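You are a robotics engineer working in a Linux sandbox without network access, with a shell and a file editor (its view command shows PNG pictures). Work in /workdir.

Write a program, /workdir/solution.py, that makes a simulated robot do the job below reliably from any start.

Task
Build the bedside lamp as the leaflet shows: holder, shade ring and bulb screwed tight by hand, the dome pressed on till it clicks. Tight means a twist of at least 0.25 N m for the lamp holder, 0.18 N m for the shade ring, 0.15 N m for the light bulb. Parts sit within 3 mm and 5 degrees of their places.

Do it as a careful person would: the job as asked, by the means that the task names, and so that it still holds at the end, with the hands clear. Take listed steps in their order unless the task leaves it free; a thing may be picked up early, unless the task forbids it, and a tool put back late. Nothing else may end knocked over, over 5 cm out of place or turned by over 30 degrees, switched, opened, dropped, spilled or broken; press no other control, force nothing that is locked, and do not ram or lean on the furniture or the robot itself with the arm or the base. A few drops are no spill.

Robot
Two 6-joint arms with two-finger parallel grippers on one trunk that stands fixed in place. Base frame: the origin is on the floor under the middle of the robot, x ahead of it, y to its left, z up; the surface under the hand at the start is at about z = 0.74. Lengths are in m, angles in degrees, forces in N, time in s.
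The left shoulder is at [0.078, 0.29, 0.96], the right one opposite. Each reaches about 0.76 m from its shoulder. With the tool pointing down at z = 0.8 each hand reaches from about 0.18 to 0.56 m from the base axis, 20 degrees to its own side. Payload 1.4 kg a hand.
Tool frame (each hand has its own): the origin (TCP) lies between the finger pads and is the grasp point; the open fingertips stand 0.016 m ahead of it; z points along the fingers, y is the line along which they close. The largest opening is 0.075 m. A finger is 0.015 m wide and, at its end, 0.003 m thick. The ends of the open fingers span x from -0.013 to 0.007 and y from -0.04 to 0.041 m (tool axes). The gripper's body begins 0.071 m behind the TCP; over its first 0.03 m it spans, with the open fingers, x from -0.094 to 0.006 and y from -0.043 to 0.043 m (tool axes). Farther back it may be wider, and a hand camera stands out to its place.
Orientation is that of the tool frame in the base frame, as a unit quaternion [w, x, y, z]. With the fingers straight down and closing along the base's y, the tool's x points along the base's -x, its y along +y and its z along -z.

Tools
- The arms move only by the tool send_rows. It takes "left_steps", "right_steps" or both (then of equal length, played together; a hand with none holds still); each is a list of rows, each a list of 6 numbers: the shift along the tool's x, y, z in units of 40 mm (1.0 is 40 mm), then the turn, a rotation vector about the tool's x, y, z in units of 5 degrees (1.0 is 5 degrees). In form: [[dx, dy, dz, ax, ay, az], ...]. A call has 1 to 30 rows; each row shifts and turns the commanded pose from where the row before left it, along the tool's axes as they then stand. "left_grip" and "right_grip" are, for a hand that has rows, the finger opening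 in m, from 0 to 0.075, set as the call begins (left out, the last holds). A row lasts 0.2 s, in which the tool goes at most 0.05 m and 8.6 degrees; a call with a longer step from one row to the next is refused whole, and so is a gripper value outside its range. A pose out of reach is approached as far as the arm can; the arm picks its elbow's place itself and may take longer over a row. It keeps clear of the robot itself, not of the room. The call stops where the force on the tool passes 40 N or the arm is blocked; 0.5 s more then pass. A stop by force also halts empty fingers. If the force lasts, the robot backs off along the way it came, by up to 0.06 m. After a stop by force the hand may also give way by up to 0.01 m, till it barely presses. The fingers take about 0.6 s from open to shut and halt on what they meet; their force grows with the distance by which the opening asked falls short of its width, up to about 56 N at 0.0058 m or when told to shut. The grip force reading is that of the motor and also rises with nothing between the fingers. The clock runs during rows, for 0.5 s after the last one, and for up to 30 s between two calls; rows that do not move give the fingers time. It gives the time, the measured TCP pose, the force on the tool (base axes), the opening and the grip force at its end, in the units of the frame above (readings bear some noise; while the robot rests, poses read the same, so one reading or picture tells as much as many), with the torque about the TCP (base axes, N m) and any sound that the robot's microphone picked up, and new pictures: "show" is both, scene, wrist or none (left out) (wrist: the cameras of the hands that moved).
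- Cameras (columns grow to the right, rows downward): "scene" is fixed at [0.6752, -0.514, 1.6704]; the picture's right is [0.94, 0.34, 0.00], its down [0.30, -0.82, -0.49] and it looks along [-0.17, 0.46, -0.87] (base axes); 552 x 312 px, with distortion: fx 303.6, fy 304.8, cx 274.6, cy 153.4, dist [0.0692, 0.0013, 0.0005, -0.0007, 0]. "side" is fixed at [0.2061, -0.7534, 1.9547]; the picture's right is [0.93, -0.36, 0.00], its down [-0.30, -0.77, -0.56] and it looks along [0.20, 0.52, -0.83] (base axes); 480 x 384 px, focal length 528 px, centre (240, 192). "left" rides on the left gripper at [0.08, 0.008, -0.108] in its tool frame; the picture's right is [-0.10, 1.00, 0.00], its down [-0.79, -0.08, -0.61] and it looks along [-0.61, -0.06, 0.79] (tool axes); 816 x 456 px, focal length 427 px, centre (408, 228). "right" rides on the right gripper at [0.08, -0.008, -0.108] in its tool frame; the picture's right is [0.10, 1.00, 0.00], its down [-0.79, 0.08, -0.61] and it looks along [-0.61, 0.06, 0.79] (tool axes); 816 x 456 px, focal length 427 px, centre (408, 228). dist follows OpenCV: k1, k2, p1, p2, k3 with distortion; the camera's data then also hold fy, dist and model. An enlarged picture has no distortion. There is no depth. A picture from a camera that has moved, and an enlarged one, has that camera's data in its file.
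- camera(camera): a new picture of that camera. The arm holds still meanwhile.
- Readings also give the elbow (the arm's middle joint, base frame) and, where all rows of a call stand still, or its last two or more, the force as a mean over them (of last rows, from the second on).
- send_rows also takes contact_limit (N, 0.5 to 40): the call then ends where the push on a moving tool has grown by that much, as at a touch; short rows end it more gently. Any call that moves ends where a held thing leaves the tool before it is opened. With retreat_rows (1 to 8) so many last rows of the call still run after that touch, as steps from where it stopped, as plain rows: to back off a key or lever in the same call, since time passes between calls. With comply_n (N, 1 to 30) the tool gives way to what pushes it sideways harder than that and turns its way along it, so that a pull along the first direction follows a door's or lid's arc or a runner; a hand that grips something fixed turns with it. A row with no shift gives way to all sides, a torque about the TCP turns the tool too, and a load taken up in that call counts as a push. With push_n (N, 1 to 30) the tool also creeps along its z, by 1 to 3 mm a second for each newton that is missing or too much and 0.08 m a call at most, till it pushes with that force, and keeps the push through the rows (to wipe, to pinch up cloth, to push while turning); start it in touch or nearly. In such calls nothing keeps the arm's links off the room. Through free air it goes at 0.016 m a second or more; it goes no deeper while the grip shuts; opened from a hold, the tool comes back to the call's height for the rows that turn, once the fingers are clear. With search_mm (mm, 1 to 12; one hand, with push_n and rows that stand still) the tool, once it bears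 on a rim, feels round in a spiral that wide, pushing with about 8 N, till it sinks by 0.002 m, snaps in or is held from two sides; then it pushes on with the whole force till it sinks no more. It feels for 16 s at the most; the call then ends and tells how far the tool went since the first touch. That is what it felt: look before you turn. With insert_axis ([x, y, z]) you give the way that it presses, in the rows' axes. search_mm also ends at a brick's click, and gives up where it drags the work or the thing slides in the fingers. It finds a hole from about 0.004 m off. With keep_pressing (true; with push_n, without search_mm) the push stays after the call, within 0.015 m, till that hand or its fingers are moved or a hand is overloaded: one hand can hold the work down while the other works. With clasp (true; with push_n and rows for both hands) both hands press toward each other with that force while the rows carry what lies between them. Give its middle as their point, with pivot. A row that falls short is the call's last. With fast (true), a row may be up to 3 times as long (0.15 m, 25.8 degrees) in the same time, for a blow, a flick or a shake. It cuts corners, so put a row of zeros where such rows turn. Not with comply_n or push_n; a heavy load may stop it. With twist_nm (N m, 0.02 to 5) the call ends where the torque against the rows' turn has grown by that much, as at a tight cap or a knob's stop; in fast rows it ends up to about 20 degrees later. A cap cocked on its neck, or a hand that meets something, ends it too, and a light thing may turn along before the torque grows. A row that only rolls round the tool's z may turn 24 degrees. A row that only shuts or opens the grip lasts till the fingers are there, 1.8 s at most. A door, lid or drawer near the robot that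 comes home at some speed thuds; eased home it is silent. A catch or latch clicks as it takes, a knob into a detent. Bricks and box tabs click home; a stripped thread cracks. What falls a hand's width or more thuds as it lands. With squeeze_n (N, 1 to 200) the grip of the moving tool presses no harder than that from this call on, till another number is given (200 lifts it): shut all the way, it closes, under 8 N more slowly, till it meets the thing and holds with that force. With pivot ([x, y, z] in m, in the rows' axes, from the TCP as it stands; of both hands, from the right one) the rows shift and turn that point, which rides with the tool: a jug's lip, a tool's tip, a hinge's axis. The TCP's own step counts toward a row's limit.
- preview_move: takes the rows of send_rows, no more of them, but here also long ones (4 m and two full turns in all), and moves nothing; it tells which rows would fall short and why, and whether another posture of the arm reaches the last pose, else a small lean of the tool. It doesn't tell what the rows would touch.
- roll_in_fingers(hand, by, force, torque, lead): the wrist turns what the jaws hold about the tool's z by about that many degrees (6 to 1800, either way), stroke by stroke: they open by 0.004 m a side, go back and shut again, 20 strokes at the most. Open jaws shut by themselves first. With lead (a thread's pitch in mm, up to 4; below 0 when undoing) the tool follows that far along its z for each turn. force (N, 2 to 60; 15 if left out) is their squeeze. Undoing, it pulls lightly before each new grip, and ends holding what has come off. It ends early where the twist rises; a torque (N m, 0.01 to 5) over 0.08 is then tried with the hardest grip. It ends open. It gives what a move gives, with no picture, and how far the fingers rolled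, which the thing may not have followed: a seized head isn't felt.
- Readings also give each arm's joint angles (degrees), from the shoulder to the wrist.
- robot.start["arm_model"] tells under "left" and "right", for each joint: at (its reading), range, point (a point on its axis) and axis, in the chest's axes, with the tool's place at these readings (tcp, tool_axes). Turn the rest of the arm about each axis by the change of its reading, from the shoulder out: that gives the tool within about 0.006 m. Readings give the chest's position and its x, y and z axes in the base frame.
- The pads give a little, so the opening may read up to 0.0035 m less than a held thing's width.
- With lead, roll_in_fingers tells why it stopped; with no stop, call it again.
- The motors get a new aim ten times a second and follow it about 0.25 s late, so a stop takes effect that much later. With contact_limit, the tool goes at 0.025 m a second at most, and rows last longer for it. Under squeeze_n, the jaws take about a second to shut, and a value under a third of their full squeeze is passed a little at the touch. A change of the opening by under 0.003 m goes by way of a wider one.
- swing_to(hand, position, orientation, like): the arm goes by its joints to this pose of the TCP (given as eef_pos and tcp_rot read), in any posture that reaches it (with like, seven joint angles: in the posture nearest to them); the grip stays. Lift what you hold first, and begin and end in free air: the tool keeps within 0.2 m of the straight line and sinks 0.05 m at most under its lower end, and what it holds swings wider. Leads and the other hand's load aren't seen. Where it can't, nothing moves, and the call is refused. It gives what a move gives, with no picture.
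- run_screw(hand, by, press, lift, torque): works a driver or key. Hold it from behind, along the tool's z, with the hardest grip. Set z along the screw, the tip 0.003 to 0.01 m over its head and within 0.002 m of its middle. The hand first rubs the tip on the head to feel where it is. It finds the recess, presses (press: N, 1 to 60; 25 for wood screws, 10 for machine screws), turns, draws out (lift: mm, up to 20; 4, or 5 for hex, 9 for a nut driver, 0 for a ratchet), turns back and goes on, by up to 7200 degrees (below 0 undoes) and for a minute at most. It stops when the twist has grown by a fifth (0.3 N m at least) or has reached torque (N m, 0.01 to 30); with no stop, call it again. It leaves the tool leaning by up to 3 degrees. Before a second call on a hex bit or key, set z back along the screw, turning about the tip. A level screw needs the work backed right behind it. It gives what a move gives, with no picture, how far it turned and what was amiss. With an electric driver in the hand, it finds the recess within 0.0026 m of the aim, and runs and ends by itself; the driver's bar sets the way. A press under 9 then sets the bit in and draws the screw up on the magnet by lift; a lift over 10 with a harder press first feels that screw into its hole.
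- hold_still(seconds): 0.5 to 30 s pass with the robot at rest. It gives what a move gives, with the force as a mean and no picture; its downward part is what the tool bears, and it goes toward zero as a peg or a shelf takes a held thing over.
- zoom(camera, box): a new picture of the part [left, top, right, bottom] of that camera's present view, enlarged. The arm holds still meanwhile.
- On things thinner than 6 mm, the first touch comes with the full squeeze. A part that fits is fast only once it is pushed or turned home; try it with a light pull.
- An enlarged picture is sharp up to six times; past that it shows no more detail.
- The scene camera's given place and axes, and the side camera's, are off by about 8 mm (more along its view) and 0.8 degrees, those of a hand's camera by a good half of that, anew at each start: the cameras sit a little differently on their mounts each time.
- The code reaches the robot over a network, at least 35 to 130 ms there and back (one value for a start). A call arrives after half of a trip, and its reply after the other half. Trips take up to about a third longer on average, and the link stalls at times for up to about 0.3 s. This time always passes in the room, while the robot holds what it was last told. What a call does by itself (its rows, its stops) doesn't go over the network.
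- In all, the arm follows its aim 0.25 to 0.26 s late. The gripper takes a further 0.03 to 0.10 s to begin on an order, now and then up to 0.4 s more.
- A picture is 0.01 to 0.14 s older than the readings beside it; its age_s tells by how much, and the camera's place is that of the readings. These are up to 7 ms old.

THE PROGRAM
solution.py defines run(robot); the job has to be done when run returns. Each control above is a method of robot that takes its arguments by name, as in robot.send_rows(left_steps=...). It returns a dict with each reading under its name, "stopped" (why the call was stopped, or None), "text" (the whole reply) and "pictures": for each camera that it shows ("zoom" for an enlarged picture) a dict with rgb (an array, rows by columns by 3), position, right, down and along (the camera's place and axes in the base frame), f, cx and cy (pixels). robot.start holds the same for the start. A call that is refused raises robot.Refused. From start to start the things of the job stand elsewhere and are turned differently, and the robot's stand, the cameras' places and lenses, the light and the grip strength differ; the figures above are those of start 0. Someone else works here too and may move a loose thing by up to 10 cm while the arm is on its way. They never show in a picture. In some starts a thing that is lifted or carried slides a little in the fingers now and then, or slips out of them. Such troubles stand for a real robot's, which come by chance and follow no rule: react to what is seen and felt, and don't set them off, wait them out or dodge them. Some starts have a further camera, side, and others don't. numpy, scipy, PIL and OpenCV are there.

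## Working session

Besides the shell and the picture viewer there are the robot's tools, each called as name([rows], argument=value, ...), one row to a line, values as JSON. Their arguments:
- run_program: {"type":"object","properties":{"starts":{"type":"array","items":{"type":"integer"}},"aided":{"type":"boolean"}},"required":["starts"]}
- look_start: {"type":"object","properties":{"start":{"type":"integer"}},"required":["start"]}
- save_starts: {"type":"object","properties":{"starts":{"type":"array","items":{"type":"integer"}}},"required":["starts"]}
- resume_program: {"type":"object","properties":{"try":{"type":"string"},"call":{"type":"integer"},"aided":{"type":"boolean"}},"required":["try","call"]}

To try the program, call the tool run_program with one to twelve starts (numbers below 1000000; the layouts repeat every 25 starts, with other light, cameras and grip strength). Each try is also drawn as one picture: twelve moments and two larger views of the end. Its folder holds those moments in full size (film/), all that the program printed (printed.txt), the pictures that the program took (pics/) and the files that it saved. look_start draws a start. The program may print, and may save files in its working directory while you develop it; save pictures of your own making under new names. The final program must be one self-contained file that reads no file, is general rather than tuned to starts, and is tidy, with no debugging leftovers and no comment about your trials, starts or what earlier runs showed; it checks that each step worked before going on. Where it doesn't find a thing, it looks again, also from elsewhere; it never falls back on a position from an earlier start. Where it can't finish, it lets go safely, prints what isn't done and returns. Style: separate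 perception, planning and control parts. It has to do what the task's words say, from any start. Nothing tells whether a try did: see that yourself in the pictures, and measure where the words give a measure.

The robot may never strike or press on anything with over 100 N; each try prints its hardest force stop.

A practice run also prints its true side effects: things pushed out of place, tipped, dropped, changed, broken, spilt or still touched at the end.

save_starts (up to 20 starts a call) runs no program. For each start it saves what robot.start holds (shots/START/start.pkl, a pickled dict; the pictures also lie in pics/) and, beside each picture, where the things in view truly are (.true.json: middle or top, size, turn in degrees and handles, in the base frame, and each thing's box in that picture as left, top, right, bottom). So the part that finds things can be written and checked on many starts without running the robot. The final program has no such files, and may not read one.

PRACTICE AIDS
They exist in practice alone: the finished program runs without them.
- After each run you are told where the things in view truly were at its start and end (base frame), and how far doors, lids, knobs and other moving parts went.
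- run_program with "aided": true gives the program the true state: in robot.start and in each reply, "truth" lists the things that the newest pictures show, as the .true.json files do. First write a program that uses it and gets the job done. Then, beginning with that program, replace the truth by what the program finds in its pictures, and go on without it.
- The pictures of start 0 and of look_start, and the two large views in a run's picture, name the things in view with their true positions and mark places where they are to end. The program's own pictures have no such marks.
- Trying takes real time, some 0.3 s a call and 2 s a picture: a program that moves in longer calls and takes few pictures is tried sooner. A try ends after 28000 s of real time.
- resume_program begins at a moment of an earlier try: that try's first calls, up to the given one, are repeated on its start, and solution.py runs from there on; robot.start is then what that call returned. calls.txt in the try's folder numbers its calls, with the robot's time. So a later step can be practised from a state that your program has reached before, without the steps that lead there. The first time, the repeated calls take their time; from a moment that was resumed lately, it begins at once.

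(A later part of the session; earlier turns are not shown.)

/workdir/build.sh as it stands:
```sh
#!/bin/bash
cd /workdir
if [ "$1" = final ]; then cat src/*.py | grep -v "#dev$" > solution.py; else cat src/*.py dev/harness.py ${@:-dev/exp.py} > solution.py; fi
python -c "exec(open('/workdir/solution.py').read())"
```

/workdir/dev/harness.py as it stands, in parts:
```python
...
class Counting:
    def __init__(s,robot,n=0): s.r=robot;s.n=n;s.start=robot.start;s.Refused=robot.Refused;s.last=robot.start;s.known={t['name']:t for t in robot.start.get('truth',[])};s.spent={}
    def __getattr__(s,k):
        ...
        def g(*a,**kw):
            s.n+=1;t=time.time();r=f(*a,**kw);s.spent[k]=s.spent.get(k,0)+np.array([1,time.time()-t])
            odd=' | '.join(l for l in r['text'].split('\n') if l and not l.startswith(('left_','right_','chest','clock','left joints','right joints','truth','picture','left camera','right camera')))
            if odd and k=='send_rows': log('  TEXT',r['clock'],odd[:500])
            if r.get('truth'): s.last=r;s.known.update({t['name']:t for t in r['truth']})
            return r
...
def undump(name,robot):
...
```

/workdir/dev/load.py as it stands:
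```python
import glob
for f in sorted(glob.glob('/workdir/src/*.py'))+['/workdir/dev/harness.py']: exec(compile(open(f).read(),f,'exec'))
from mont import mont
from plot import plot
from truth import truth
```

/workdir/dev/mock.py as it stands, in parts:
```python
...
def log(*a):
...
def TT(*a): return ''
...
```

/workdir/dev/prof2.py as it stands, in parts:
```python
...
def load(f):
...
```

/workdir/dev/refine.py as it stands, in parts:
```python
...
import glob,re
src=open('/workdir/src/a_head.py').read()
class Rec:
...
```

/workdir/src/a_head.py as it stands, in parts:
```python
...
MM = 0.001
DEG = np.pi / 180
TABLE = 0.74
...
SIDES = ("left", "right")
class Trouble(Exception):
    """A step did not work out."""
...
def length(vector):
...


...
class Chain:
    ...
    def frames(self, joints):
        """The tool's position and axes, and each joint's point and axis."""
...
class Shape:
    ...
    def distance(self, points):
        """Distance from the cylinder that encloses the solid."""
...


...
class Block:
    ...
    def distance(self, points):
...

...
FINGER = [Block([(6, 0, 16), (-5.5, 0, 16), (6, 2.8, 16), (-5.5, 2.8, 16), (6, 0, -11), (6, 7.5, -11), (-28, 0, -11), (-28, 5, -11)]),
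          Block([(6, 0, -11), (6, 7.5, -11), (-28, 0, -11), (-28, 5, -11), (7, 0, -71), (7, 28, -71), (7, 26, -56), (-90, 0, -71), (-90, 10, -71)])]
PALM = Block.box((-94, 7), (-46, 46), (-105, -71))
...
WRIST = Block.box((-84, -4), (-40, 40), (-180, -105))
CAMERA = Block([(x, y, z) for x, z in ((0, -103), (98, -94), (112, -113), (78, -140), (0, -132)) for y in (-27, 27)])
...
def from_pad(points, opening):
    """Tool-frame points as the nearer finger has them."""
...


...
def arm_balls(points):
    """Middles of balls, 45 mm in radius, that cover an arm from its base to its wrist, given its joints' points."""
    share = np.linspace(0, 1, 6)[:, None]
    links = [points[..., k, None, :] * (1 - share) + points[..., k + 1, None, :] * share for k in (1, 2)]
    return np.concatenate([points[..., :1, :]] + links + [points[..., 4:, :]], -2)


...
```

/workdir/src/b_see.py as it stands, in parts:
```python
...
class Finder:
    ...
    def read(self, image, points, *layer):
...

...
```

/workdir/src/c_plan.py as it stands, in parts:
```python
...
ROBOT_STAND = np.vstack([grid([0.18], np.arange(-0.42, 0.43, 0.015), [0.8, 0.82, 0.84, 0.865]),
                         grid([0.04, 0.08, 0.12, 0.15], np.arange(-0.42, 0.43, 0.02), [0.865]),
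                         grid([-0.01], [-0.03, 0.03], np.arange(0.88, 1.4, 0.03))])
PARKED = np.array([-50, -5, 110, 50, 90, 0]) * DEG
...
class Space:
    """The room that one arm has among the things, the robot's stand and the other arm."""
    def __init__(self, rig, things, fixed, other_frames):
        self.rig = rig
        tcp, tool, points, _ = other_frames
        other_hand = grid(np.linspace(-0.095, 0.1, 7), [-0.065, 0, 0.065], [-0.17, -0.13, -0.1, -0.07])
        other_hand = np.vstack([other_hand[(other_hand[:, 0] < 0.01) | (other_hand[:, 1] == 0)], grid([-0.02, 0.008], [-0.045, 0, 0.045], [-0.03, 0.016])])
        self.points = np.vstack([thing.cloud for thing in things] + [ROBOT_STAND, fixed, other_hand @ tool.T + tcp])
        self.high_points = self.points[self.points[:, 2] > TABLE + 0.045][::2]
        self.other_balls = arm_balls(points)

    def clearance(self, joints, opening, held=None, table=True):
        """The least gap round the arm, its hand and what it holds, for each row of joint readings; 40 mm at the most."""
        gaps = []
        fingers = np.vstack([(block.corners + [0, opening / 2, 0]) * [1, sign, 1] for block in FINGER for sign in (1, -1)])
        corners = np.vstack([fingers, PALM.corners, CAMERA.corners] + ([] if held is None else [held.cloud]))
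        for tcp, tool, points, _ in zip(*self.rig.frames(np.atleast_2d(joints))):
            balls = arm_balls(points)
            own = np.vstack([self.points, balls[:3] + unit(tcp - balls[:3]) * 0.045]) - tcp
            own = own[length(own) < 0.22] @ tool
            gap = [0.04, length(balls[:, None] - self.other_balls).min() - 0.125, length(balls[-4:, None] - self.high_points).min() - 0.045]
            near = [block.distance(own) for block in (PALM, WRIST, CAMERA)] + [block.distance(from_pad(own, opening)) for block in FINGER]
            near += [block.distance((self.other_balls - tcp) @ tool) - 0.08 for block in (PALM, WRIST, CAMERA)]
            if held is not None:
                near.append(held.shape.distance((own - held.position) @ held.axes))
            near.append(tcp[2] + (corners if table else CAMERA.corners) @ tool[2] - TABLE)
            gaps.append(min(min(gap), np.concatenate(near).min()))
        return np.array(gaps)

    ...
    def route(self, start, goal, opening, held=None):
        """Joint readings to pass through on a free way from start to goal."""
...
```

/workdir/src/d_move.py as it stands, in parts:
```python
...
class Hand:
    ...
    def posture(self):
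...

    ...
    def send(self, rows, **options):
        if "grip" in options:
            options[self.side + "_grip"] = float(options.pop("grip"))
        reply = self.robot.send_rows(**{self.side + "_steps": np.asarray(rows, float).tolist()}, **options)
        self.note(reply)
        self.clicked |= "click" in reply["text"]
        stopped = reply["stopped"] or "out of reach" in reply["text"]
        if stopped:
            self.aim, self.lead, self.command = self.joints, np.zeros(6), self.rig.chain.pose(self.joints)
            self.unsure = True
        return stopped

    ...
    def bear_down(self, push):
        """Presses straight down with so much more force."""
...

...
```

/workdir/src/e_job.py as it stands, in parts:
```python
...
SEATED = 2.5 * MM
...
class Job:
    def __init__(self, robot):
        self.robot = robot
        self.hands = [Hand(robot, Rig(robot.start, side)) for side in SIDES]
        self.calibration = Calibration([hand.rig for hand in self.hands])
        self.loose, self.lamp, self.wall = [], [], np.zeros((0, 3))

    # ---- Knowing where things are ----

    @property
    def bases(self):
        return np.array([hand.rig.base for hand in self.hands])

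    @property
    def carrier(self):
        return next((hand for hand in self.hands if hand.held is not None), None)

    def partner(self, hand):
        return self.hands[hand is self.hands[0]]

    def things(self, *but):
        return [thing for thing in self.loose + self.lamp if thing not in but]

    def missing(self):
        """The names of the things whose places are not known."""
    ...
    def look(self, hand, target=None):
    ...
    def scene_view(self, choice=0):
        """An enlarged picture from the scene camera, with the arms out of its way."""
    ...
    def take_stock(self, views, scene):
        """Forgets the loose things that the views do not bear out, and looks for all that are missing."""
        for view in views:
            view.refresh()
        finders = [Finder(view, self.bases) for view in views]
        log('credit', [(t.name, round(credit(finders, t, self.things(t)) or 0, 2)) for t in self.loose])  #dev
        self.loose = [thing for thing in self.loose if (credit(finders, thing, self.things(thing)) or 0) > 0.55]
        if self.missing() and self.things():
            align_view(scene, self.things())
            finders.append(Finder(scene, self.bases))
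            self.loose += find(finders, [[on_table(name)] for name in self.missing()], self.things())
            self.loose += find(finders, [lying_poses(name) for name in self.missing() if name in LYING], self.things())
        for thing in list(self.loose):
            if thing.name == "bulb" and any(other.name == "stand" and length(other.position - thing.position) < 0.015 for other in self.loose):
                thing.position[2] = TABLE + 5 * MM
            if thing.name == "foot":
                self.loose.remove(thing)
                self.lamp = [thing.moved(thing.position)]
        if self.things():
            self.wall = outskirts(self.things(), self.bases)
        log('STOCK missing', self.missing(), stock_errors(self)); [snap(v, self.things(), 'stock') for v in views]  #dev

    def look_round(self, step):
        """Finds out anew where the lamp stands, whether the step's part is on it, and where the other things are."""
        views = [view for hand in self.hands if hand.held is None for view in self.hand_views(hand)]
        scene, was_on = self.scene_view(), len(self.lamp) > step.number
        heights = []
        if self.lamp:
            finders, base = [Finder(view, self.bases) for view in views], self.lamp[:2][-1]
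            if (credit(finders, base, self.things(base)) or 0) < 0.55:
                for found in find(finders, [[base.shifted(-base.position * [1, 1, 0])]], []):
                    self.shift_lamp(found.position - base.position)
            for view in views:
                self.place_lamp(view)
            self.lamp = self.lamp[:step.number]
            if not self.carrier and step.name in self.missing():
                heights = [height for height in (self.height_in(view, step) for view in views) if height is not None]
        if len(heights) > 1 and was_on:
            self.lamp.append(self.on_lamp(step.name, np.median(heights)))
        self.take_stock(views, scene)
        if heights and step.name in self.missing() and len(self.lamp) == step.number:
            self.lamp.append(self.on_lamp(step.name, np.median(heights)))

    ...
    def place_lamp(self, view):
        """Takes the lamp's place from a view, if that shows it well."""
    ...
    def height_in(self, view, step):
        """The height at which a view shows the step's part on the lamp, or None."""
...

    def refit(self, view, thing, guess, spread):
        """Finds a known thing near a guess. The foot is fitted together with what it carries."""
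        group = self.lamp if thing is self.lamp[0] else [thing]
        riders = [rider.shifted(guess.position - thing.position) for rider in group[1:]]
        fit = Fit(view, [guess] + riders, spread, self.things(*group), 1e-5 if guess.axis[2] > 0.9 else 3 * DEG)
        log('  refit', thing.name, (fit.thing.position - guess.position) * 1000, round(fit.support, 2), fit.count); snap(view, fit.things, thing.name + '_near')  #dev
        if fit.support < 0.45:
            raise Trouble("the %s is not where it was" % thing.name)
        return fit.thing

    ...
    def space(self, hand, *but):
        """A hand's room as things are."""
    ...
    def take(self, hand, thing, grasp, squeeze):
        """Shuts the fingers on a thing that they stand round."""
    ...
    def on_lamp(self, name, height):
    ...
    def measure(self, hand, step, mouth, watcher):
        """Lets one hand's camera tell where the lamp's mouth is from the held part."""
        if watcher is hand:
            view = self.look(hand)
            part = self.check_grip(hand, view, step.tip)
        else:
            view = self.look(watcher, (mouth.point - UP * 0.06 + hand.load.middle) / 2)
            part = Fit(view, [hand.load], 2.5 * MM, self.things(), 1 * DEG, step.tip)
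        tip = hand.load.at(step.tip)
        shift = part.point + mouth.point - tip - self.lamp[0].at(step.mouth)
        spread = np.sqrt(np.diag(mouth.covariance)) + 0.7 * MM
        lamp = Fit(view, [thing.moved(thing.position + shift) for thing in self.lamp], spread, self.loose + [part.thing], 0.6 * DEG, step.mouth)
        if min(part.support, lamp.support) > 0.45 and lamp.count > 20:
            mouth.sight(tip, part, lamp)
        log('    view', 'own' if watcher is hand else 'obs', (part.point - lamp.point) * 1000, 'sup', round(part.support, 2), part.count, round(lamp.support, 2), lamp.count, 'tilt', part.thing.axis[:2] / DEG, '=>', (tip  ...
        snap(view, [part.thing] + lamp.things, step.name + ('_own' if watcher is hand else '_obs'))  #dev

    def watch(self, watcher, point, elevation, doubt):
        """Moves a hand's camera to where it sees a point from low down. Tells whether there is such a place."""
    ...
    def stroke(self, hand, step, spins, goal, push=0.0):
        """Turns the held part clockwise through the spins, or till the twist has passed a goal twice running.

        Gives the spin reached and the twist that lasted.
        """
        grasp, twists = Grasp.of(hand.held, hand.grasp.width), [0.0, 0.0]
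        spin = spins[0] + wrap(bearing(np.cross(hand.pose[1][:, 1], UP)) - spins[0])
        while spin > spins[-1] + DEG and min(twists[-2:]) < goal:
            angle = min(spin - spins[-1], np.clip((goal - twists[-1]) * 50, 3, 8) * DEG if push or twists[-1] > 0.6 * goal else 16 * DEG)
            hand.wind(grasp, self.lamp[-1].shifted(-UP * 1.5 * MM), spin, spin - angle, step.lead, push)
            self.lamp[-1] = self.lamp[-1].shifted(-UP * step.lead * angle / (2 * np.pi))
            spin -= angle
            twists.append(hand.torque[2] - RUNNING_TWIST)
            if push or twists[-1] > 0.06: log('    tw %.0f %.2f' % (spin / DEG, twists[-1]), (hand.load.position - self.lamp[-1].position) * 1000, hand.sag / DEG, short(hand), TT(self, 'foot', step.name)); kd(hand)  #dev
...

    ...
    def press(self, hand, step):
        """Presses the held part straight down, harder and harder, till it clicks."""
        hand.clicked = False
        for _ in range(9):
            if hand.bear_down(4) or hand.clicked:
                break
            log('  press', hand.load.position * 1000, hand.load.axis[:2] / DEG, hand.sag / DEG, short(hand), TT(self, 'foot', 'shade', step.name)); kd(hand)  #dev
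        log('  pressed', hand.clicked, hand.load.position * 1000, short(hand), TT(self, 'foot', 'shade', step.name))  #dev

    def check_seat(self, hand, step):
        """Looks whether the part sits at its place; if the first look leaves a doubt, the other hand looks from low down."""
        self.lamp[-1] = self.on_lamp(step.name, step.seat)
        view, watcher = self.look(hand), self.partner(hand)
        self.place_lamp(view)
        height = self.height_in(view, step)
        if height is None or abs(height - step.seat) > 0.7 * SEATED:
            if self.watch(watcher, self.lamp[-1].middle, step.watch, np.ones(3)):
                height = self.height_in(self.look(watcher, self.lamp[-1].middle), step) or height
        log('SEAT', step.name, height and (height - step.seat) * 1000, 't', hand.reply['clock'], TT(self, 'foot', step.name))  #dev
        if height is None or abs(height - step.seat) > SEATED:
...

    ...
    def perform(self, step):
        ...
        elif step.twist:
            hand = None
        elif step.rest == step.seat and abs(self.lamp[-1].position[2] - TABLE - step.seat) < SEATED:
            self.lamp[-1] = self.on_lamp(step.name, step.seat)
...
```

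View /workdir/view/a.png

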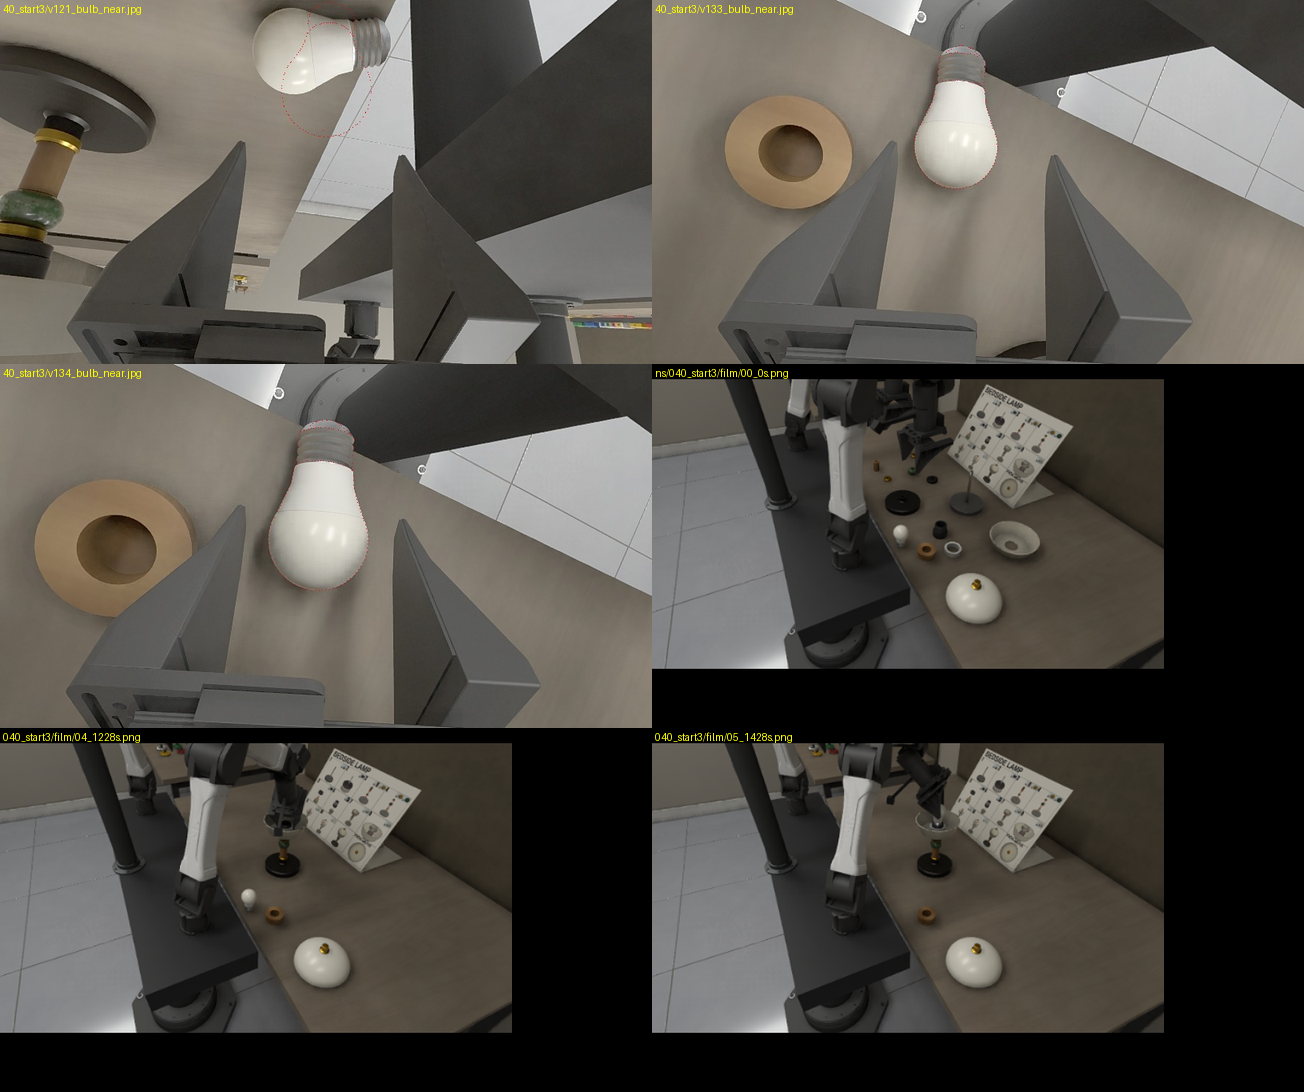

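```bash
cd /workdir; cat dev/dbg1.py | head -40; grep -n "" runs/040_start3/calls.txt | awk -F'[ :]+' '{print}' | grep -E " 12(3[0-9]|4[0-3])\.| 13(5[3-9]|6[01])\." | cut -c1-200 | head -20; head -3 runs/040_start3/calls.txt | cut -c1-300
```

```text
exec(open('/workdir/dev/load.py').read())
import sys
job=undump(sys.argv[1],None)
for h in job.hands: print(h.side,h.joints/DEG,h.pose[0]*1000,h.held and h.held.name,h.opening)
print([(t.name,(t.position*1000).round()) for t in job.things()])
hand=job.hands[int(sys.argv[2])]
sp=job.space(hand)
def parts(sp,joints,opening,held=None):
    self=sp
    tcp,tool,points,_=self.rig.frames(joints)
    balls = arm_balls(points)
    own = np.vstack([self.points, balls[:3] + unit(tcp - balls[:3]) * 0.045]) - tcp
    own = own[length(own) < 0.22] @ tool
    d={'arms':length(balls[:, None] - self.other_balls).min() - 0.125,'wristballs':length(balls[-4:, None] - self.high_points).min() - 0.045}
    for n,b in zip(('palm','wrist','cam'),(PALM,WRIST,CAMERA)):
        if len(own): d[n]=b.distance(own).min()
        d[n+'_o']=(b.distance((self.other_balls - tcp) @ tool) - 0.08).min()
    if len(own):
        d['fing']=min(block.distance(from_pad(own, opening)).min() for block in FINGER)
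        if held is not None: d['held']=held.shape.distance((own - held.position) @ held.axes).min()
    return {k:round(v*1000) for k,v in d.items() if v<0.04}
print('start',parts(sp,hand.joints,hand.opening,hand.held),sp.clearance(hand.joints,hand.opening,hand.held))
print('parked',parts(sp,PARKED,hand.opening,hand.held),sp.clearance(PARKED,hand.opening,hand.held))
start=hand.joints;goal=PARKED
if hand.held is not None:
    step=[s for s in STEPS if s.name==hand.held.name][0]
    grasp, stops, space = Grasp.of(hand.held, hand.grasp.width), job.stops(step), job.working_space(hand, *job.lamp)
    spins = space.sweep(grasp, stops) if step.twist else SPINS
    goal = space.choose(grasp, stops, spins[:2] if step.twist else spins)[2][0]
    job.partner(hand).joints=job.partner(hand).joints
print('goal',goal/DEG,parts(sp,goal,hand.opening,hand.held))
for q in np.linspace(start,goal,14): print((q/DEG).round(),(hand.rig.frames(q)[0]*1000).round(),parts(sp,q,hand.opening,hand.held))
for joints in (start,goal):
  tcp, tool = hand.rig.frames(joints)[:2];back = unit((hand.rig.base - tcp) * [1, 1, 0])
  for up, inward, tip in ((0.05, 0, 0), (0.1, 0, 0), (0.05, 0.08, 0), (0.12, 0.1, 0), (0.1, 0.03, 20), (0.17, 0.05, 25), (0.25, 0.1, 40)):
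    via, room = hand.rig.solve(tcp + UP * up + back * inward, turn(np.cross(UP, back) * tip * DEG) @ tool, joints)
    print(up,inward,tip,(via/DEG).round(),round(room/DEG),[round(x*1000) for x in sp.clearance(np.linspace(joints,via,8),hand.opening,hand.held)])
796:796 1230.5 s send_rows
797:797 1233.7 s send_rows
798:798 1233.7 s camera
799:799 1234.5 s camera
800:800 1242.5 s send_rows
801:801 1242.5 s camera
802:802 1243.7 s send_rows
842:842 1353.7 s send_rows
843:843 1353.8 s camera
844:844 1357.0 s send_rows
845:845 1357.0 s camera
846:846 1359.1 s send_rows
847:847 1360.2 s send_rows
848:848 1361.2 s send_rows
1 5.7 s send_rows
2 12.5 s send_rows
3 15.6 s send_rows
```

```bash
cd /workdir; cat > /tmp/d5.py <<'E'
exec(open('/workdir/dev/prof2.py').read())
job=undump('runs/040_start3/job1.pkl',None);hand=job.hands[1];rig=hand.rig
v,th=load(sorted(glob.glob('runs/040_start3/v*_ring_seat.pkl'))[0]);start=v.posture[0];goal=hand.joints
print(start/DEG,goal/DEG)
sp=job.space(hand);way=sp.route(start,goal,0.072);print(way/DEG)
bulb=[t for t in job.loose if t.name=='bulb'][0]
far=rig.frames(PARKED*[-1,1,1,1,1,1])
b=Space(rig,[bulb],np.zeros((0,3)),job.hands[0].rig.frames(PARKED));b.points=bulb.cloud
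W=np.vstack([start,way])
for a,c in zip(W,W[1:]):
    for q in np.linspace(a,c,16):
        tcp,tool,pts,_=rig.frames(q);own=(bulb.cloud-tcp)@tool
        print((q/DEG).round(),(tcp*1000).round(),{n:int(B.distance(own).min()*1000) for n,B in zip(('palm','wrist','cam'),(PALM,WRIST,CAMERA))},int(min(block.distance(from_pad(own,0.072)).min() for block in FINGER)*1000))
v,th=load('runs/040_start3/v134_bulb_near.pkl');tcp,tool,pts,ax=rig.frames(v.posture[0])
print('near',v.posture[0]/DEG,tcp*1000,'\n',pts*1000,'\n',tool*100,th[0].position*1000,th[0].axis*100)
for t in job.things(): print(t.name,(t.position*1000).round(),[int(x*1000) for x in length(arm_balls(pts)[:,None]-t.cloud).min(1)[6:]])
print('stand',[int(x*1000) for x in length(arm_balls(pts)[:,None]-ROBOT_STAND).min(1)])
E
OMP_NUM_THREADS=1 python /tmp/d5.py
```

```text
[ 28.6  17.8  92.4  40.3  78.5 -13.6] [  8.2  -7.4 143.7  44.1  57.4 -87.3]
[[ 28.   -0.1 101.8  49.   78.2 -14.1]
 [  8.2  -7.4 143.7  44.1  57.4 -87.3]]
[ 29.  18.  92.  40.  79. -14.] [439. -67. 956.] {'palm': 247, 'wrist': 258, 'cam': 187} 248
[ 29.  17.  93.  41.  78. -14.] [435. -69. 960.] {'palm': 245, 'wrist': 256, 'cam': 189} 246
[ 28.  15.  94.  41.  78. -14.] [430. -72. 964.] {'palm': 243, 'wrist': 254, 'cam': 191} 244
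[ 28.  14.  94.  42.  78. -14.] [426. -74. 968.] {'palm': 240, 'wrist': 251, 'cam': 193} 241
[ 28.  13.  95.  43.  78. -14.] [422. -77. 971.] {'palm': 238, 'wrist': 249, 'cam': 195} 239
[ 28.  12.  96.  43.  78. -14.] [417. -80. 975.] {'palm': 236, 'wrist': 247, 'cam': 196} 237
[ 28.  11.  96.  44.  78. -14.] [413. -83. 979.] {'palm': 233, 'wrist': 244, 'cam': 198} 234
[ 28.   9.  97.  44.  78. -14.] [408. -85. 982.] {'palm': 231, 'wrist': 242, 'cam': 199} 232
[ 28.   8.  97.  45.  78. -14.] [403. -88. 985.] {'palm': 228, 'wrist': 239, 'cam': 200} 229
[ 28.   7.  98.  46.  78. -14.] [399. -91. 989.] {'palm': 226, 'wrist': 237, 'cam': 201} 227
[ 28.   6.  99.  46.  78. -14.] [394. -94. 992.] {'palm': 223, 'wrist': 234, 'cam': 202} 224
[ 28.   5.  99.  47.  78. -14.] [389. -96. 995.] {'palm': 220, 'wrist': 231, 'cam': 203} 221
[ 28.   4. 100.  47.  78. -14.] [385. -99. 998.] {'palm': 217, 'wrist': 228, 'cam': 204} 218
[ 28.   2. 101.  48.  78. -14.] [ 380. -102. 1000.] {'palm': 214, 'wrist': 225, 'cam': 205} 215
[ 28.   1. 101.  48.  78. -14.] [ 375. -105. 1003.] {'palm': 211, 'wrist': 222, 'cam': 205} 212
[ 28.  -0. 102.  49.  78. -14.] [ 370. -108. 1006.] {'palm': 208, 'wrist': 219, 'cam': 205} 209
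[ 28.  -0. 102.  49.  78. -14.] [ 370. -108. 1006.] {'palm': 208, 'wrist': 219, 'cam': 205} 209
[ 27.  -1. 105.  49.  77. -19.] [ 366. -118.  993.] {'palm': 188, 'wrist': 200, 'cam': 190} 189
[ 25.  -1. 107.  48.  75. -24.] [ 362. -129.  981.] {'palm': 169, 'wrist': 189, 'cam': 174} 168
[ 24.  -2. 110.  48.  74. -29.] [ 357. -139.  969.] {'palm': 156, 'wrist': 185, 'cam': 166} 148
[ 23.  -2. 113.  48.  73. -34.] [ 351. -148.  957.] {'palm': 150, 'wrist': 184, 'cam': 167} 127
[ 21.  -3. 116.  47.  71. -38.] [ 345. -158.  946.] {'palm': 148, 'wrist': 182, 'cam': 167} 107
[ 20.  -3. 119.  47.  70. -43.] [ 338. -166.  934.] {'palm': 146, 'wrist': 180, 'cam': 166} 88
[ 19.  -3. 121.  47.  68. -48.] [ 331. -174.  923.] {'palm': 143, 'wrist': 177, 'cam': 165} 72
[ 17.  -4. 124.  46.  67. -53.] [ 323. -182.  913.] {'palm': 139, 'wrist': 173, 'cam': 163} 60
[ 16.  -4. 127.  46.  66. -58.] [ 315. -189.  902.] {'palm': 135, 'wrist': 169, 'cam': 160} 51
[ 15.  -5. 130.  46.  64. -63.] [ 306. -195.  892.] {'palm': 131, 'wrist': 165, 'cam': 157} 45
[ 13.  -5. 133.  45.  63. -68.] [ 297. -201.  883.] {'palm': 126, 'wrist': 160, 'cam': 154} 39
[ 12.  -6. 135.  45.  62. -73.] [ 288. -206.  873.] {'palm': 121, 'wrist': 155, 'cam': 149} 34
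[ 11.  -6. 138.  45.  60. -78.] [ 278. -210.  864.] {'palm': 115, 'wrist': 149, 'cam': 144} 28
[ 10.  -7. 141.  44.  59. -82.] [ 267. -213.  856.] {'palm': 109, 'wrist': 143, 'cam': 139} 22
[  8.  -7. 144.  44.  57. -87.] [ 257. -216.  848.] {'palm': 103, 'wrist': 137, 'cam': 133} 21
near [ 17.5  47.3 102.4  63.1  75.8  -4.6] [ 273.5 -192.9  778.2] 
 [[  64.8 -290.6  919.9]
 [  83.  -284.6  961.2]
 [ 266.3 -225.3 1141.7]
 [ 433.5 -171.7  960.6]
 [ 430.1 -173.1  876.8]
 [ 378.7 -182.1  867.2]] 
 [[-79.4 -28.6 -53.6]
 [-36.1  93.2   3.9]
 [ 48.8  22.4 -84.3]] [ 222.9 -203.6  752.8] [95.4 25.2 16.4]
stand [ 305. -265.  740.] [380, 380, 343, 309, 279, 255, 239, 172, 135]
bulb [ 253. -200.  740.] [326, 326, 293, 264, 242, 229, 225, 175, 124]
dome [ 340. -452.  740.] [401, 401, 374, 348, 326, 310, 300, 253, 231]
foot [445. -60. 740.] [354, 354, 306, 259, 214, 171, 134, 109, 134]
cover [445. -60. 742.] [423, 423, 377, 332, 288, 246, 206, 128, 133]
collar [445. -60. 776.] [423, 423, 376, 329, 284, 241, 200, 136, 150]
sleeve [445. -60. 787.] [391, 391, 343, 296, 251, 207, 167, 114, 133]
bead [445. -60. 827.] [372, 372, 324, 277, 231, 188, 148, 101, 122]
collar [445. -60. 851.] [363, 363, 315, 268, 223, 179, 141, 101, 124]
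spacer [445. -60. 862.] [350, 350, 302, 255, 209, 166, 127, 93, 117]
holder [445. -60. 872.] [320, 320, 273, 226, 181, 140, 105, 91, 116]
shade [445. -60. 888.] [278, 278, 231, 184, 138, 95, 57, 60, 87]
ring [445. -60. 890.] [321, 321, 273, 226, 181, 139, 103, 91, 117]
stand [57, 96, 132, 168, 205, 245, 289, 289, 268, 255, 251, 256, 270, 250, 198]
```

```bash
cd /workdir; cat > dev/ed.py <<'E'
def sub(f,a,b,n=1):
    f='/workdir/src/'+f if '/' not in f else f
    s=open(f).read();assert s.count(a)>=1,('missing',a);assert n==0 or s.count(a)==n,('count',s.count(a),a);open(f,'w').write(s.replace(a,b))
E
python - <<'E'
exec(open('/workdir/dev/ed.py').read())
sub('a_head.py','''for k in (1, 2)]
    return np.concatenate([points[..., :1, :]] + links + [points[..., 4:, :]], -2)''','''for k in (1, 2, 3)]
    return np.concatenate([points[..., :1, :]] + links + [points[..., 5:, :]], -2)''')
sub('c_plan.py','length(balls[-4:, None] - self.high_points).min() - 0.045]','self.high_points.query(balls[7:])[0].min() - 0.047]')
sub('c_plan.py','self.high_points = self.points[self.points[:, 2] > TABLE + 0.045][::2]','self.high_points = cKDTree(self.points[self.points[:, 2] > TABLE + 0.045])')
sub('d_move.py','''self.clicked |= "click" in reply["text"]''','''self.clicked |= any(sound in reply["text"] for sound in ("click", "snap"))''')
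E
grep -n "high_points" dev/*.py | head; cat dev/mock.py; for s in 0 1 2 3; do echo == $s; grep -E "^    tw|^  stroke|^REACH (holder|ring|bulb)" runs/040_start$s/log.txt | grep -E "^  stroke|^REACH" | awk '/REACH/{n=$2;next} {l[n]=l[n] "\n" $0} END{for(k in l){m=split(l[k],a,"\n");print k; for(i=m-2;i<=m;i++) print a[i]}}' | cut -c1-170; done
```

```text
dev/dbg1.py:14:    d={'arms':length(balls[:, None] - self.other_balls).min() - 0.125,'wristballs':length(balls[-4:, None] - self.high_points).min() - 0.045}
exec(open('/workdir/dev/load.py').read())
import sys,json
QUIET=[True]
_log=log
def log(*a):
    if not QUIET[0] or str(a[0]).startswith(('DRAG','TROUBLE','NO POST','!!')): _log('   ',*a)
def snap(*a): pass
def short(h): return ''
def TT(*a): return ''
def kd(*a): pass
def on_trouble(job,step,trouble):
    import traceback
    _log('    TROUBLE',step.name,trouble,[f.name+':'+str(f.lineno) for f in traceback.extract_tb(trouble.__traceback__)]);dump(job,'/tmp/mock%d.pkl'%job.s);raise SystemExit
class Counting: 
    Refused=KeyError
    def __init__(s,start): s.start=start
JOB=[None]
def follow(self,path,rest=2,strain=None,**o):
    path=np.atleast_2d(path);job=JOB[0]
    if 'grip' in o: self.opening=o['grip']
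    room=np.minimum(path-self.rig.chain.limits[0],self.rig.chain.limits[1]-path).min()
    if room<1.5*DEG: log('!! limit',self.side,job.now,round(room/DEG,1),path[np.minimum(path-self.rig.chain.limits[0],self.rig.chain.limits[1]-path).min(1).argmin()]/DEG)
    if path[:,2].min()<22*DEG: log('!! stretched',self.side,job.now,path[:,2].min()/DEG)
    job.rows+=len(path)+rest+4
    but=[] if self.held is None else job.lamp
    caller=sys._getframe(1).f_code.co_name
    if caller!='travel':
        gap=job.space(self,*but).clearance(path[::2],self.opening,None,table=False).min()
        if gap<(-1 if job.now in ('cover','ring') else 2)*MM: log('!! gap',self.side,job.now,caller,sys._getframe(2).f_code.co_name,round(gap*1000,1))
    self.joints=self.aim=path[-1]
def settle(self,position,rotation,*a,**k): self.slide(position,rotation);return 0
def sink(self,depth,push=0): self.slide(self.pose[0]-UP*depth);return True
def grip(self,opening,squeeze=200,rows=1): self.opening=opening
def take(self,hand,thing,grasp,squeeze):
    hand.opening=grasp.width;hand.held,hand.grasp=thing.within(*hand.pose),grasp
def gauge(self,hand,step,mouth,posted=True):
    watcher=self.partner(hand);eye=watcher.rig.camera(watcher.posture)[0]
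    if not posted:
        ray=mouth.point-hand.rig.camera(hand.posture)[0]
        if not self.watch(watcher,mouth.point,step.watch,ray): log('NO POST',step.name)
        else:
            e=mouth.point-watcher.rig.camera(watcher.posture)[0];self.note.append('w%.0f/%.0f'%(length(e)*100,abs(np.sin(bearing(e)-bearing(ray)))*10))
def stroke(self,hand,step,spins,goal,push=0.0):
    grasp=Grasp.of(hand.held,hand.grasp.width)
    spin = spins[0] + wrap(bearing(np.cross(hand.pose[1][:, 1], UP)) - spins[0])
    hand.wind(grasp,self.lamp[-1].shifted(-UP*1.5*MM),spin,spins[-1],step.lead)
    self.k+=1;self.note.append('%s%d'%(hand.side[0],round((spin-spins[-1])/DEG)));self.lamp[-1]=self.on_lamp(step.name,step.seat)
    return spins[-1],(0.0,0.0,0.15,0.5)[min(self.k,3)]
Hand.follow=follow;Hand.settle=settle;Hand.sink=sink;Hand.grip=grip;Hand.relax=Hand.recount=lambda s:False;Hand.bear_down=lambda s,p:True
Job.take=take;Job.gauge=gauge;Job.stroke=stroke
Job.look=Job.learn=Job.place_lamp=Job.check_grip=lambda s,*a:None
Job.refit=lambda s,view,thing,guess,spread:guess
Job.height_in=lambda s,view,step:step.seat
def free_hands(self,step,keep):
    self.now='free';real_free(self,step,keep)
real_free=Job.free_hands;Job.free_hands=free_hands
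_perform=Job.perform
def perform(self,step):
    self.now=step.name;self.k=0;self.note.append(step.name[:3]+':');_perform(self,step)
Job.perform=perform
_pp=Job.plan_pick
def plan_pick(self,*a,**k):
    r=_pp(self,*a,**k);self.note.append('none' if not r else '%s%.0f'%(r[0].side[0].upper(),np.arccos(-r[3].rotation[2,2])/DEG));return r
Job.plan_pick=plan_pick
def layout(s):
    T=truth(s);out=[]
    for t in T:
        if t['name'] in NAMES:
            n=NAMES[t['name']]
            if t['tilt']>30:
                m=lying_poses(n)[20];out.append(m.shifted(np.array(t['centre'])*[1,1,0]))
            else: out.append(Thing(n,t['centre'][:2]+[t['foot_top_z'][0]]))
    return out
def mock(s):
    t0=time.time()
    start=pickle.load(open(f'/workdir/shots/{s}/start.pkl','rb'));job=JOB[0]=Job(Counting(start));job.s=s;job.rows=0;job.note=[];job.now='start'
    things=layout(s);job.lamp=[t for t in things if t.name=='foot'];job.loose=[t for t in things if t.name!='foot'];job.wall=outskirts(things,job.bases)
    _log('start',s,job.missing())
    for h in job.hands: h.joints=h.aim=PARKED.copy()
    try:
        job.build();job.free_hands(STEPS[-1],False)
    except SystemExit: pass
    _log('   ',' '.join(job.note),'| R',length((job.bases-job.lamp[0].position)[:,:2])*100,'cpu',round(time.time()-t0),'rows',job.rows)
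if __name__=='__main__':
    for s in (map(int,sys.argv[1:]) if len(sys.argv)>1 else range(25)): mock(s)
== 0
bulb
  stroke 156 z 152.6 -4 -1 -2 0 2 1 -5 -1 -1 0 [ 0.8 -1.4  0.3] t 1550.2 bulb [419. -43. 893.] tilt 0 yaw 158.0
  stroke 22 z 152.2 8 11 11 [ 0.3 -0.1 -0.5] t 1571.0 bulb [419. -43. 892.] tilt 0 yaw 137.0
  stroke 26 z 152.1 19 21 24 26 24 45 40 [ 3.1 -0.1 -0.9] t 1587.4 bulb [419. -43. 892.] tilt 0 yaw 121.0
ring
  stroke 174 z 150.7 -4 6 3 0 1 2 3 7 3 1 -2 -4 1 [ 1.3 -1.9  1.2] t 1247.4 ring [419. -43. 891.] tilt 0 yaw -49.0
  stroke 82 z 150.3 2 1 1 3 11 24 [ 1.7 -0.2  0.9] t 1269.4 ring [419. -43. 891.] tilt 0 yaw -129.0
  stroke 10 z 150.0 51 56 [ 0.4 -0.4  0.3] t 1281.0 ring [419. -43. 891.] tilt 0 yaw -135.0
holder
  stroke 180 z 131.8 -3 0 -2 0 1 -3 1 -2 -4 -1 4 0 [ 5.3 -7.5  0.5] t 903.1 holder [419. -43. 872.] tilt 0 yaw 81.0
  stroke 28 z 132.0 7 8 8 11 18 [2.6 1.6 0.2] t 930.2 holder [419. -43. 872.] tilt 0 yaw 54.0
  stroke 26 z 131.2 25 28 34 33 36 41 [ 1.4 -0.5 -0.3] t 948.2 holder [419. -43. 872.] tilt 0 yaw 34.0
== 1
bulb
  stroke 192 z 153.9 -1 2 0 -1 -3 -1 -3 -1 0 -1 0 -2 [-2.4 -3.1 -1.2] t 1714.6 bulb [374. 113. 893.] tilt 0 yaw -107.0
  stroke 34 z 153.7 4 17 20 [ 3.5 -1.6 -1. ] t 1735.3 bulb [374. 113. 892.] tilt 0 yaw -137.0
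  stroke 11 z 152.3 25 25 [ 0.7 -2.5 -0.6] t 1752.9 bulb [374. 113. 892.] tilt 0 yaw -144.0
ring
  stroke 198 z 152.7 -2 -3 -2 -3 2 0 2 -4 -4 -5 -4 1 -4 [-5.5 -5.4 -1. ] t 1390.6 ring [374. 113. 892.] tilt 0 yaw -88.0
  stroke 198 z 151.8 0 4 3 0 5 4 4 -2 2 -2 6 -1 -1 -2 [-3.4 -3.5  0.3] t 1423.8 ring [374. 113. 891.] tilt 0 yaw 74.0
  stroke 34 z 152.0 3 38 48 [-1.3 -2.1 -0. ] t 1443.4 ring [374. 113. 891.] tilt 0 yaw 50.0
holder
  stroke 198 z 132.8 0 -1 3 -1 1 0 -2 -1 2 2 -4 -2 -1 [-6.3 -6.8 -1. ] t 1057.8 holder [374. 113. 872.] tilt 0 yaw -27.0
  stroke 146 z 132.3 -3 -1 -1 1 -1 -1 2 5 13 12 [-0.7 -9.  -0.5] t 1088.3 holder [374. 113. 872.] tilt 0 yaw -174.0
  stroke 28 z 132.3 17 30 30 31 36 40 [-0.3 -0.6 -0.5] t 1107.5 holder [374. 113. 872.] tilt 0 yaw 165.0
== 2
bulb
  stroke 25 z 152.7 8 9 11 18 [ 0.3  0.5 -0.8] t 1625.3 bulb [403. -11. 892.] tilt 0 yaw 89.0
  stroke 20 z 152.0 21 21 23 26 27 [-0.2 -2.7 -2. ] t 1642.4 bulb [403. -11. 892.] tilt 0 yaw 75.0
  stroke 24 z 152.3 43 40 [ 4.  -1.1 -0.8] t 1780.7 bulb [403. -11. 892.] tilt 0 yaw 72.0
ring
  stroke 174 z 152.5 -8 -5 -5 -2 0 0 -1 0 -1 -2 -3 [ 0.5 -2.  -0. ] t 1275.1 ring [403. -11. 892.] tilt 0 yaw 173.0
  stroke 174 z 151.1 7 3 1 6 7 5 5 11 9 6 6 0 10 7 3 5 3 -3 -3 [ 1.2 -1.9  1.4] t 1314.8 ring [403. -11. 891.] tilt 0 yaw -2.0
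  stroke 83 z 150.3 5 5 4 2 45 49 [ 1.8 -0.2  0.7] t 1334.5 ring [403. -11. 891.] tilt 0 yaw -83.0
holder
  stroke 180 z 132.5 2 0 -2 1 2 -2 1 -4 0 0 0 -2 [-6.7 -6.7 -0. ] t 932.0 holder [403. -11. 872.] tilt 0 yaw -26.0
  stroke 35 z 132.4 5 17 20 [ 1.9 -2.2 -0.7] t 955.5 holder [403. -11. 872.] tilt 0 yaw -59.0
  stroke 14 z 131.7 29 37 37 [-0.3 -1.  -0.9] t 968.3 holder [403. -11. 872.] tilt 0 yaw -69.0
== 3
bulb
  stroke 156 z 151.8 -3 -3 -4 -2 1 -3 1 -1 -3 6 [ 1.9 -0.9  0.4] t 1609.8 bulb [434. -64. 892.] tilt 0 yaw 0.0
  stroke 19 z 151.5 20 23 [ 1.7  1.  -0.3] t 1629.9 bulb [434. -64. 892.] tilt 0 yaw -16.0
  stroke 11 z 152.1 26 47 [ 2.3  0.1 -0.4] t 1640.2 bulb [434. -64. 892.] tilt 0 yaw -21.0
ring
  stroke 174 z 151.3 -4 1 -2 2 5 0 9 1 3 3 1 0 [ 2.4 -1.7  0.8] t 1183.7 ring [434. -64. 891.] tilt 0 yaw 95.0
  stroke 99 z 151.1 -4 -5 -1 -2 4 34 22 [-1.3 -1.6  0.1] t 1212.6 ring [434. -64. 891.] tilt 0 yaw 5.0
  stroke 17 z 149.9 38 28 54 57 [ 3.   2.  -0.1] t 1228.2 ring [434. -64. 891.] tilt 0 yaw 2.0
holder
  stroke 174 z 131.9 0 -5 1 1 2 0 0 -1 -3 1 -2 [ 5.9 -7.2  0.7] t 849.2 holder [434. -64. 872.] tilt 0 yaw -94.0
  stroke 70 z 131.4 1 0 0 9 13 17 [ 4.   0.3 -0.2] t 871.4 holder [434. -64. 872.] tilt 0 yaw -164.0
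  stroke 22 z 131.3 21 26 36 39 [ 1.  -0.9 -0.4] t 884.5 holder [434. -64. 872.] tilt 0 yaw 178.0
```

```bash
cd /workdir; python - <<'E'
exec(open('/workdir/dev/ed.py').read())
sub('e_job.py','''        scene, was_on = self.scene_view(), len(self.lamp) > step.number
        heights = []
        if self.lamp:''','''        was_on, heights = len(self.lamp) > step.number, []
        if self.lamp:''')
sub('e_job.py','''            self.lamp = self.lamp[:step.number]
            if not self.carrier and step.name in self.missing():
                heights = [height for height in (self.height_in(view, step) for view in views) if height is not None]
        if len(heights) > 1 and was_on:''','''            if not self.carrier and (was_on or step.name in self.missing()):
                heights = [self.height_in(view, step) for view in views] + [self.height_from_side(hand, step) for hand in self.hands]
        heights, scene = [height for height in heights if height is not None], self.scene_view()
        self.lamp = self.lamp[:step.number]
        if len(heights) > 1 and was_on:''')
sub('e_job.py','''    def refit(self, view''','''    def height_from_side(self, watcher, step):
        """The same, as a hand's camera shows it from low down."""
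        point = self.on_lamp(step.name, step.seat).middle
        return self.height_in(self.look(watcher, point), step) if self.watch(watcher, point, step.watch, np.ones(3)) else None

    def refit(self, view''')
sub('e_job.py','''        view, watcher = self.look(hand), self.partner(hand)
        self.place_lamp(view)
        height = self.height_in(view, step)
        if height is None or abs(height - step.seat) > 0.7 * SEATED:
            if self.watch(watcher, self.lamp[-1].middle, step.watch, np.ones(3)):
                height = self.height_in(self.look(watcher, self.lamp[-1].middle), step) or height
''','''        view = self.look(hand)
        self.place_lamp(view)
        height = self.height_in(view, step)
        if height is None or abs(height - step.seat) > 0.7 * SEATED:
            height = self.height_from_side(self.partner(hand), step) or height
''')
sub('e_job.py','''        hand.clicked = False
        for _ in range(9):
            if hand.bear_down(4) or hand.clicked:
                break
''','''        for _ in range(12):
            if self.clicked or hand.bear_down(3):
                break
''')
sub('e_job.py','''TT(self, 'foot', 'shade', step.name))  #dev

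    def check_seat''','''TT(self, 'foot', 'shade', step.name))  #dev
        if not self.clicked:
            raise Trouble("the %s did not click" % step.name)

    def check_seat''')
sub('e_job.py','''    def partner(self, hand):''','''    @property
    def clicked(self):
        """Whether a click has been heard since the last part was picked up."""
        return any(hand.clicked for hand in self.hands)

    def partner(self, hand):''')
sub('e_job.py','''        self.loose.remove(thing)
        self.take(hand, seen, grasp, squeeze)
''','''        self.loose.remove(thing)
        hand.clicked = self.partner(hand).clicked = False
        self.take(hand, seen, grasp, squeeze)
''')
sub('e_job.py','''elif step.rest == step.seat and abs''','''elif (step.rest == step.seat or self.clicked) and abs''')
sub('e_job.py','''            angle = min(spin - spins[-1], np.clip((goal - twists[-1]) * 50, 3, 8) * DEG if push or twists[-1] > 0.6 * goal else 16 * DEG)
''','''            if push or twists[-1] > 0.6 * goal:
                angle = np.clip((goal - twists[-1]) * 30, 3, 5) * DEG
            else:
                angle = (16 if self.lamp[-1].position[2] > TABLE + step.seat + 1.5 * MM else 9) * DEG
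            angle = min(angle, spin - spins[-1])
''')
sub('dev/harness.py','''            if r.get('truth'): s.last''','''            if k=='send_rows':
                for sd in SIDES:
                    q=np.array(r[sd+'_joint angles'])
                    if sd+'_steps' not in kw and sd in s.q and np.abs(q-s.q[sd]).max()>0.15: log('  CREEP',sd,q-s.q[sd])
                    s.q[sd]=q
            if r.get('truth'): s.last''')
sub('dev/harness.py',"s.spent={}","s.spent={};s.q={}")
sub('dev/harness.py',"('left_','right_','chest','clock','left joints','right joints','truth','picture',","('left_','right_','chest','clock','left joints','right joints','truth','stops so far','picture',")
sub('dev/harness.py',"if odd and k=='send_rows'","if r['stopped']: odd+=str(r['stopped'])\n            if odd and k=='send_rows'")
E
./build.sh; (OMP_NUM_THREADS=1 python dev/mock.py $(seq 0 12) > /tmp/m1.txt 2>&1 &  OMP_NUM_THREADS=1 timeout 560 python dev/mock.py $(seq 13 24) > /tmp/m2.txt 2>&1; wait) ; cat /tmp/m1.txt /tmp/m2.txt | grep -v "^start" | grep -v DRAG | cut -c1-330
```

```text
Still running in the background as job /tmp/bash_jobs.1000/bfc333784bfc (pid 7876).
```

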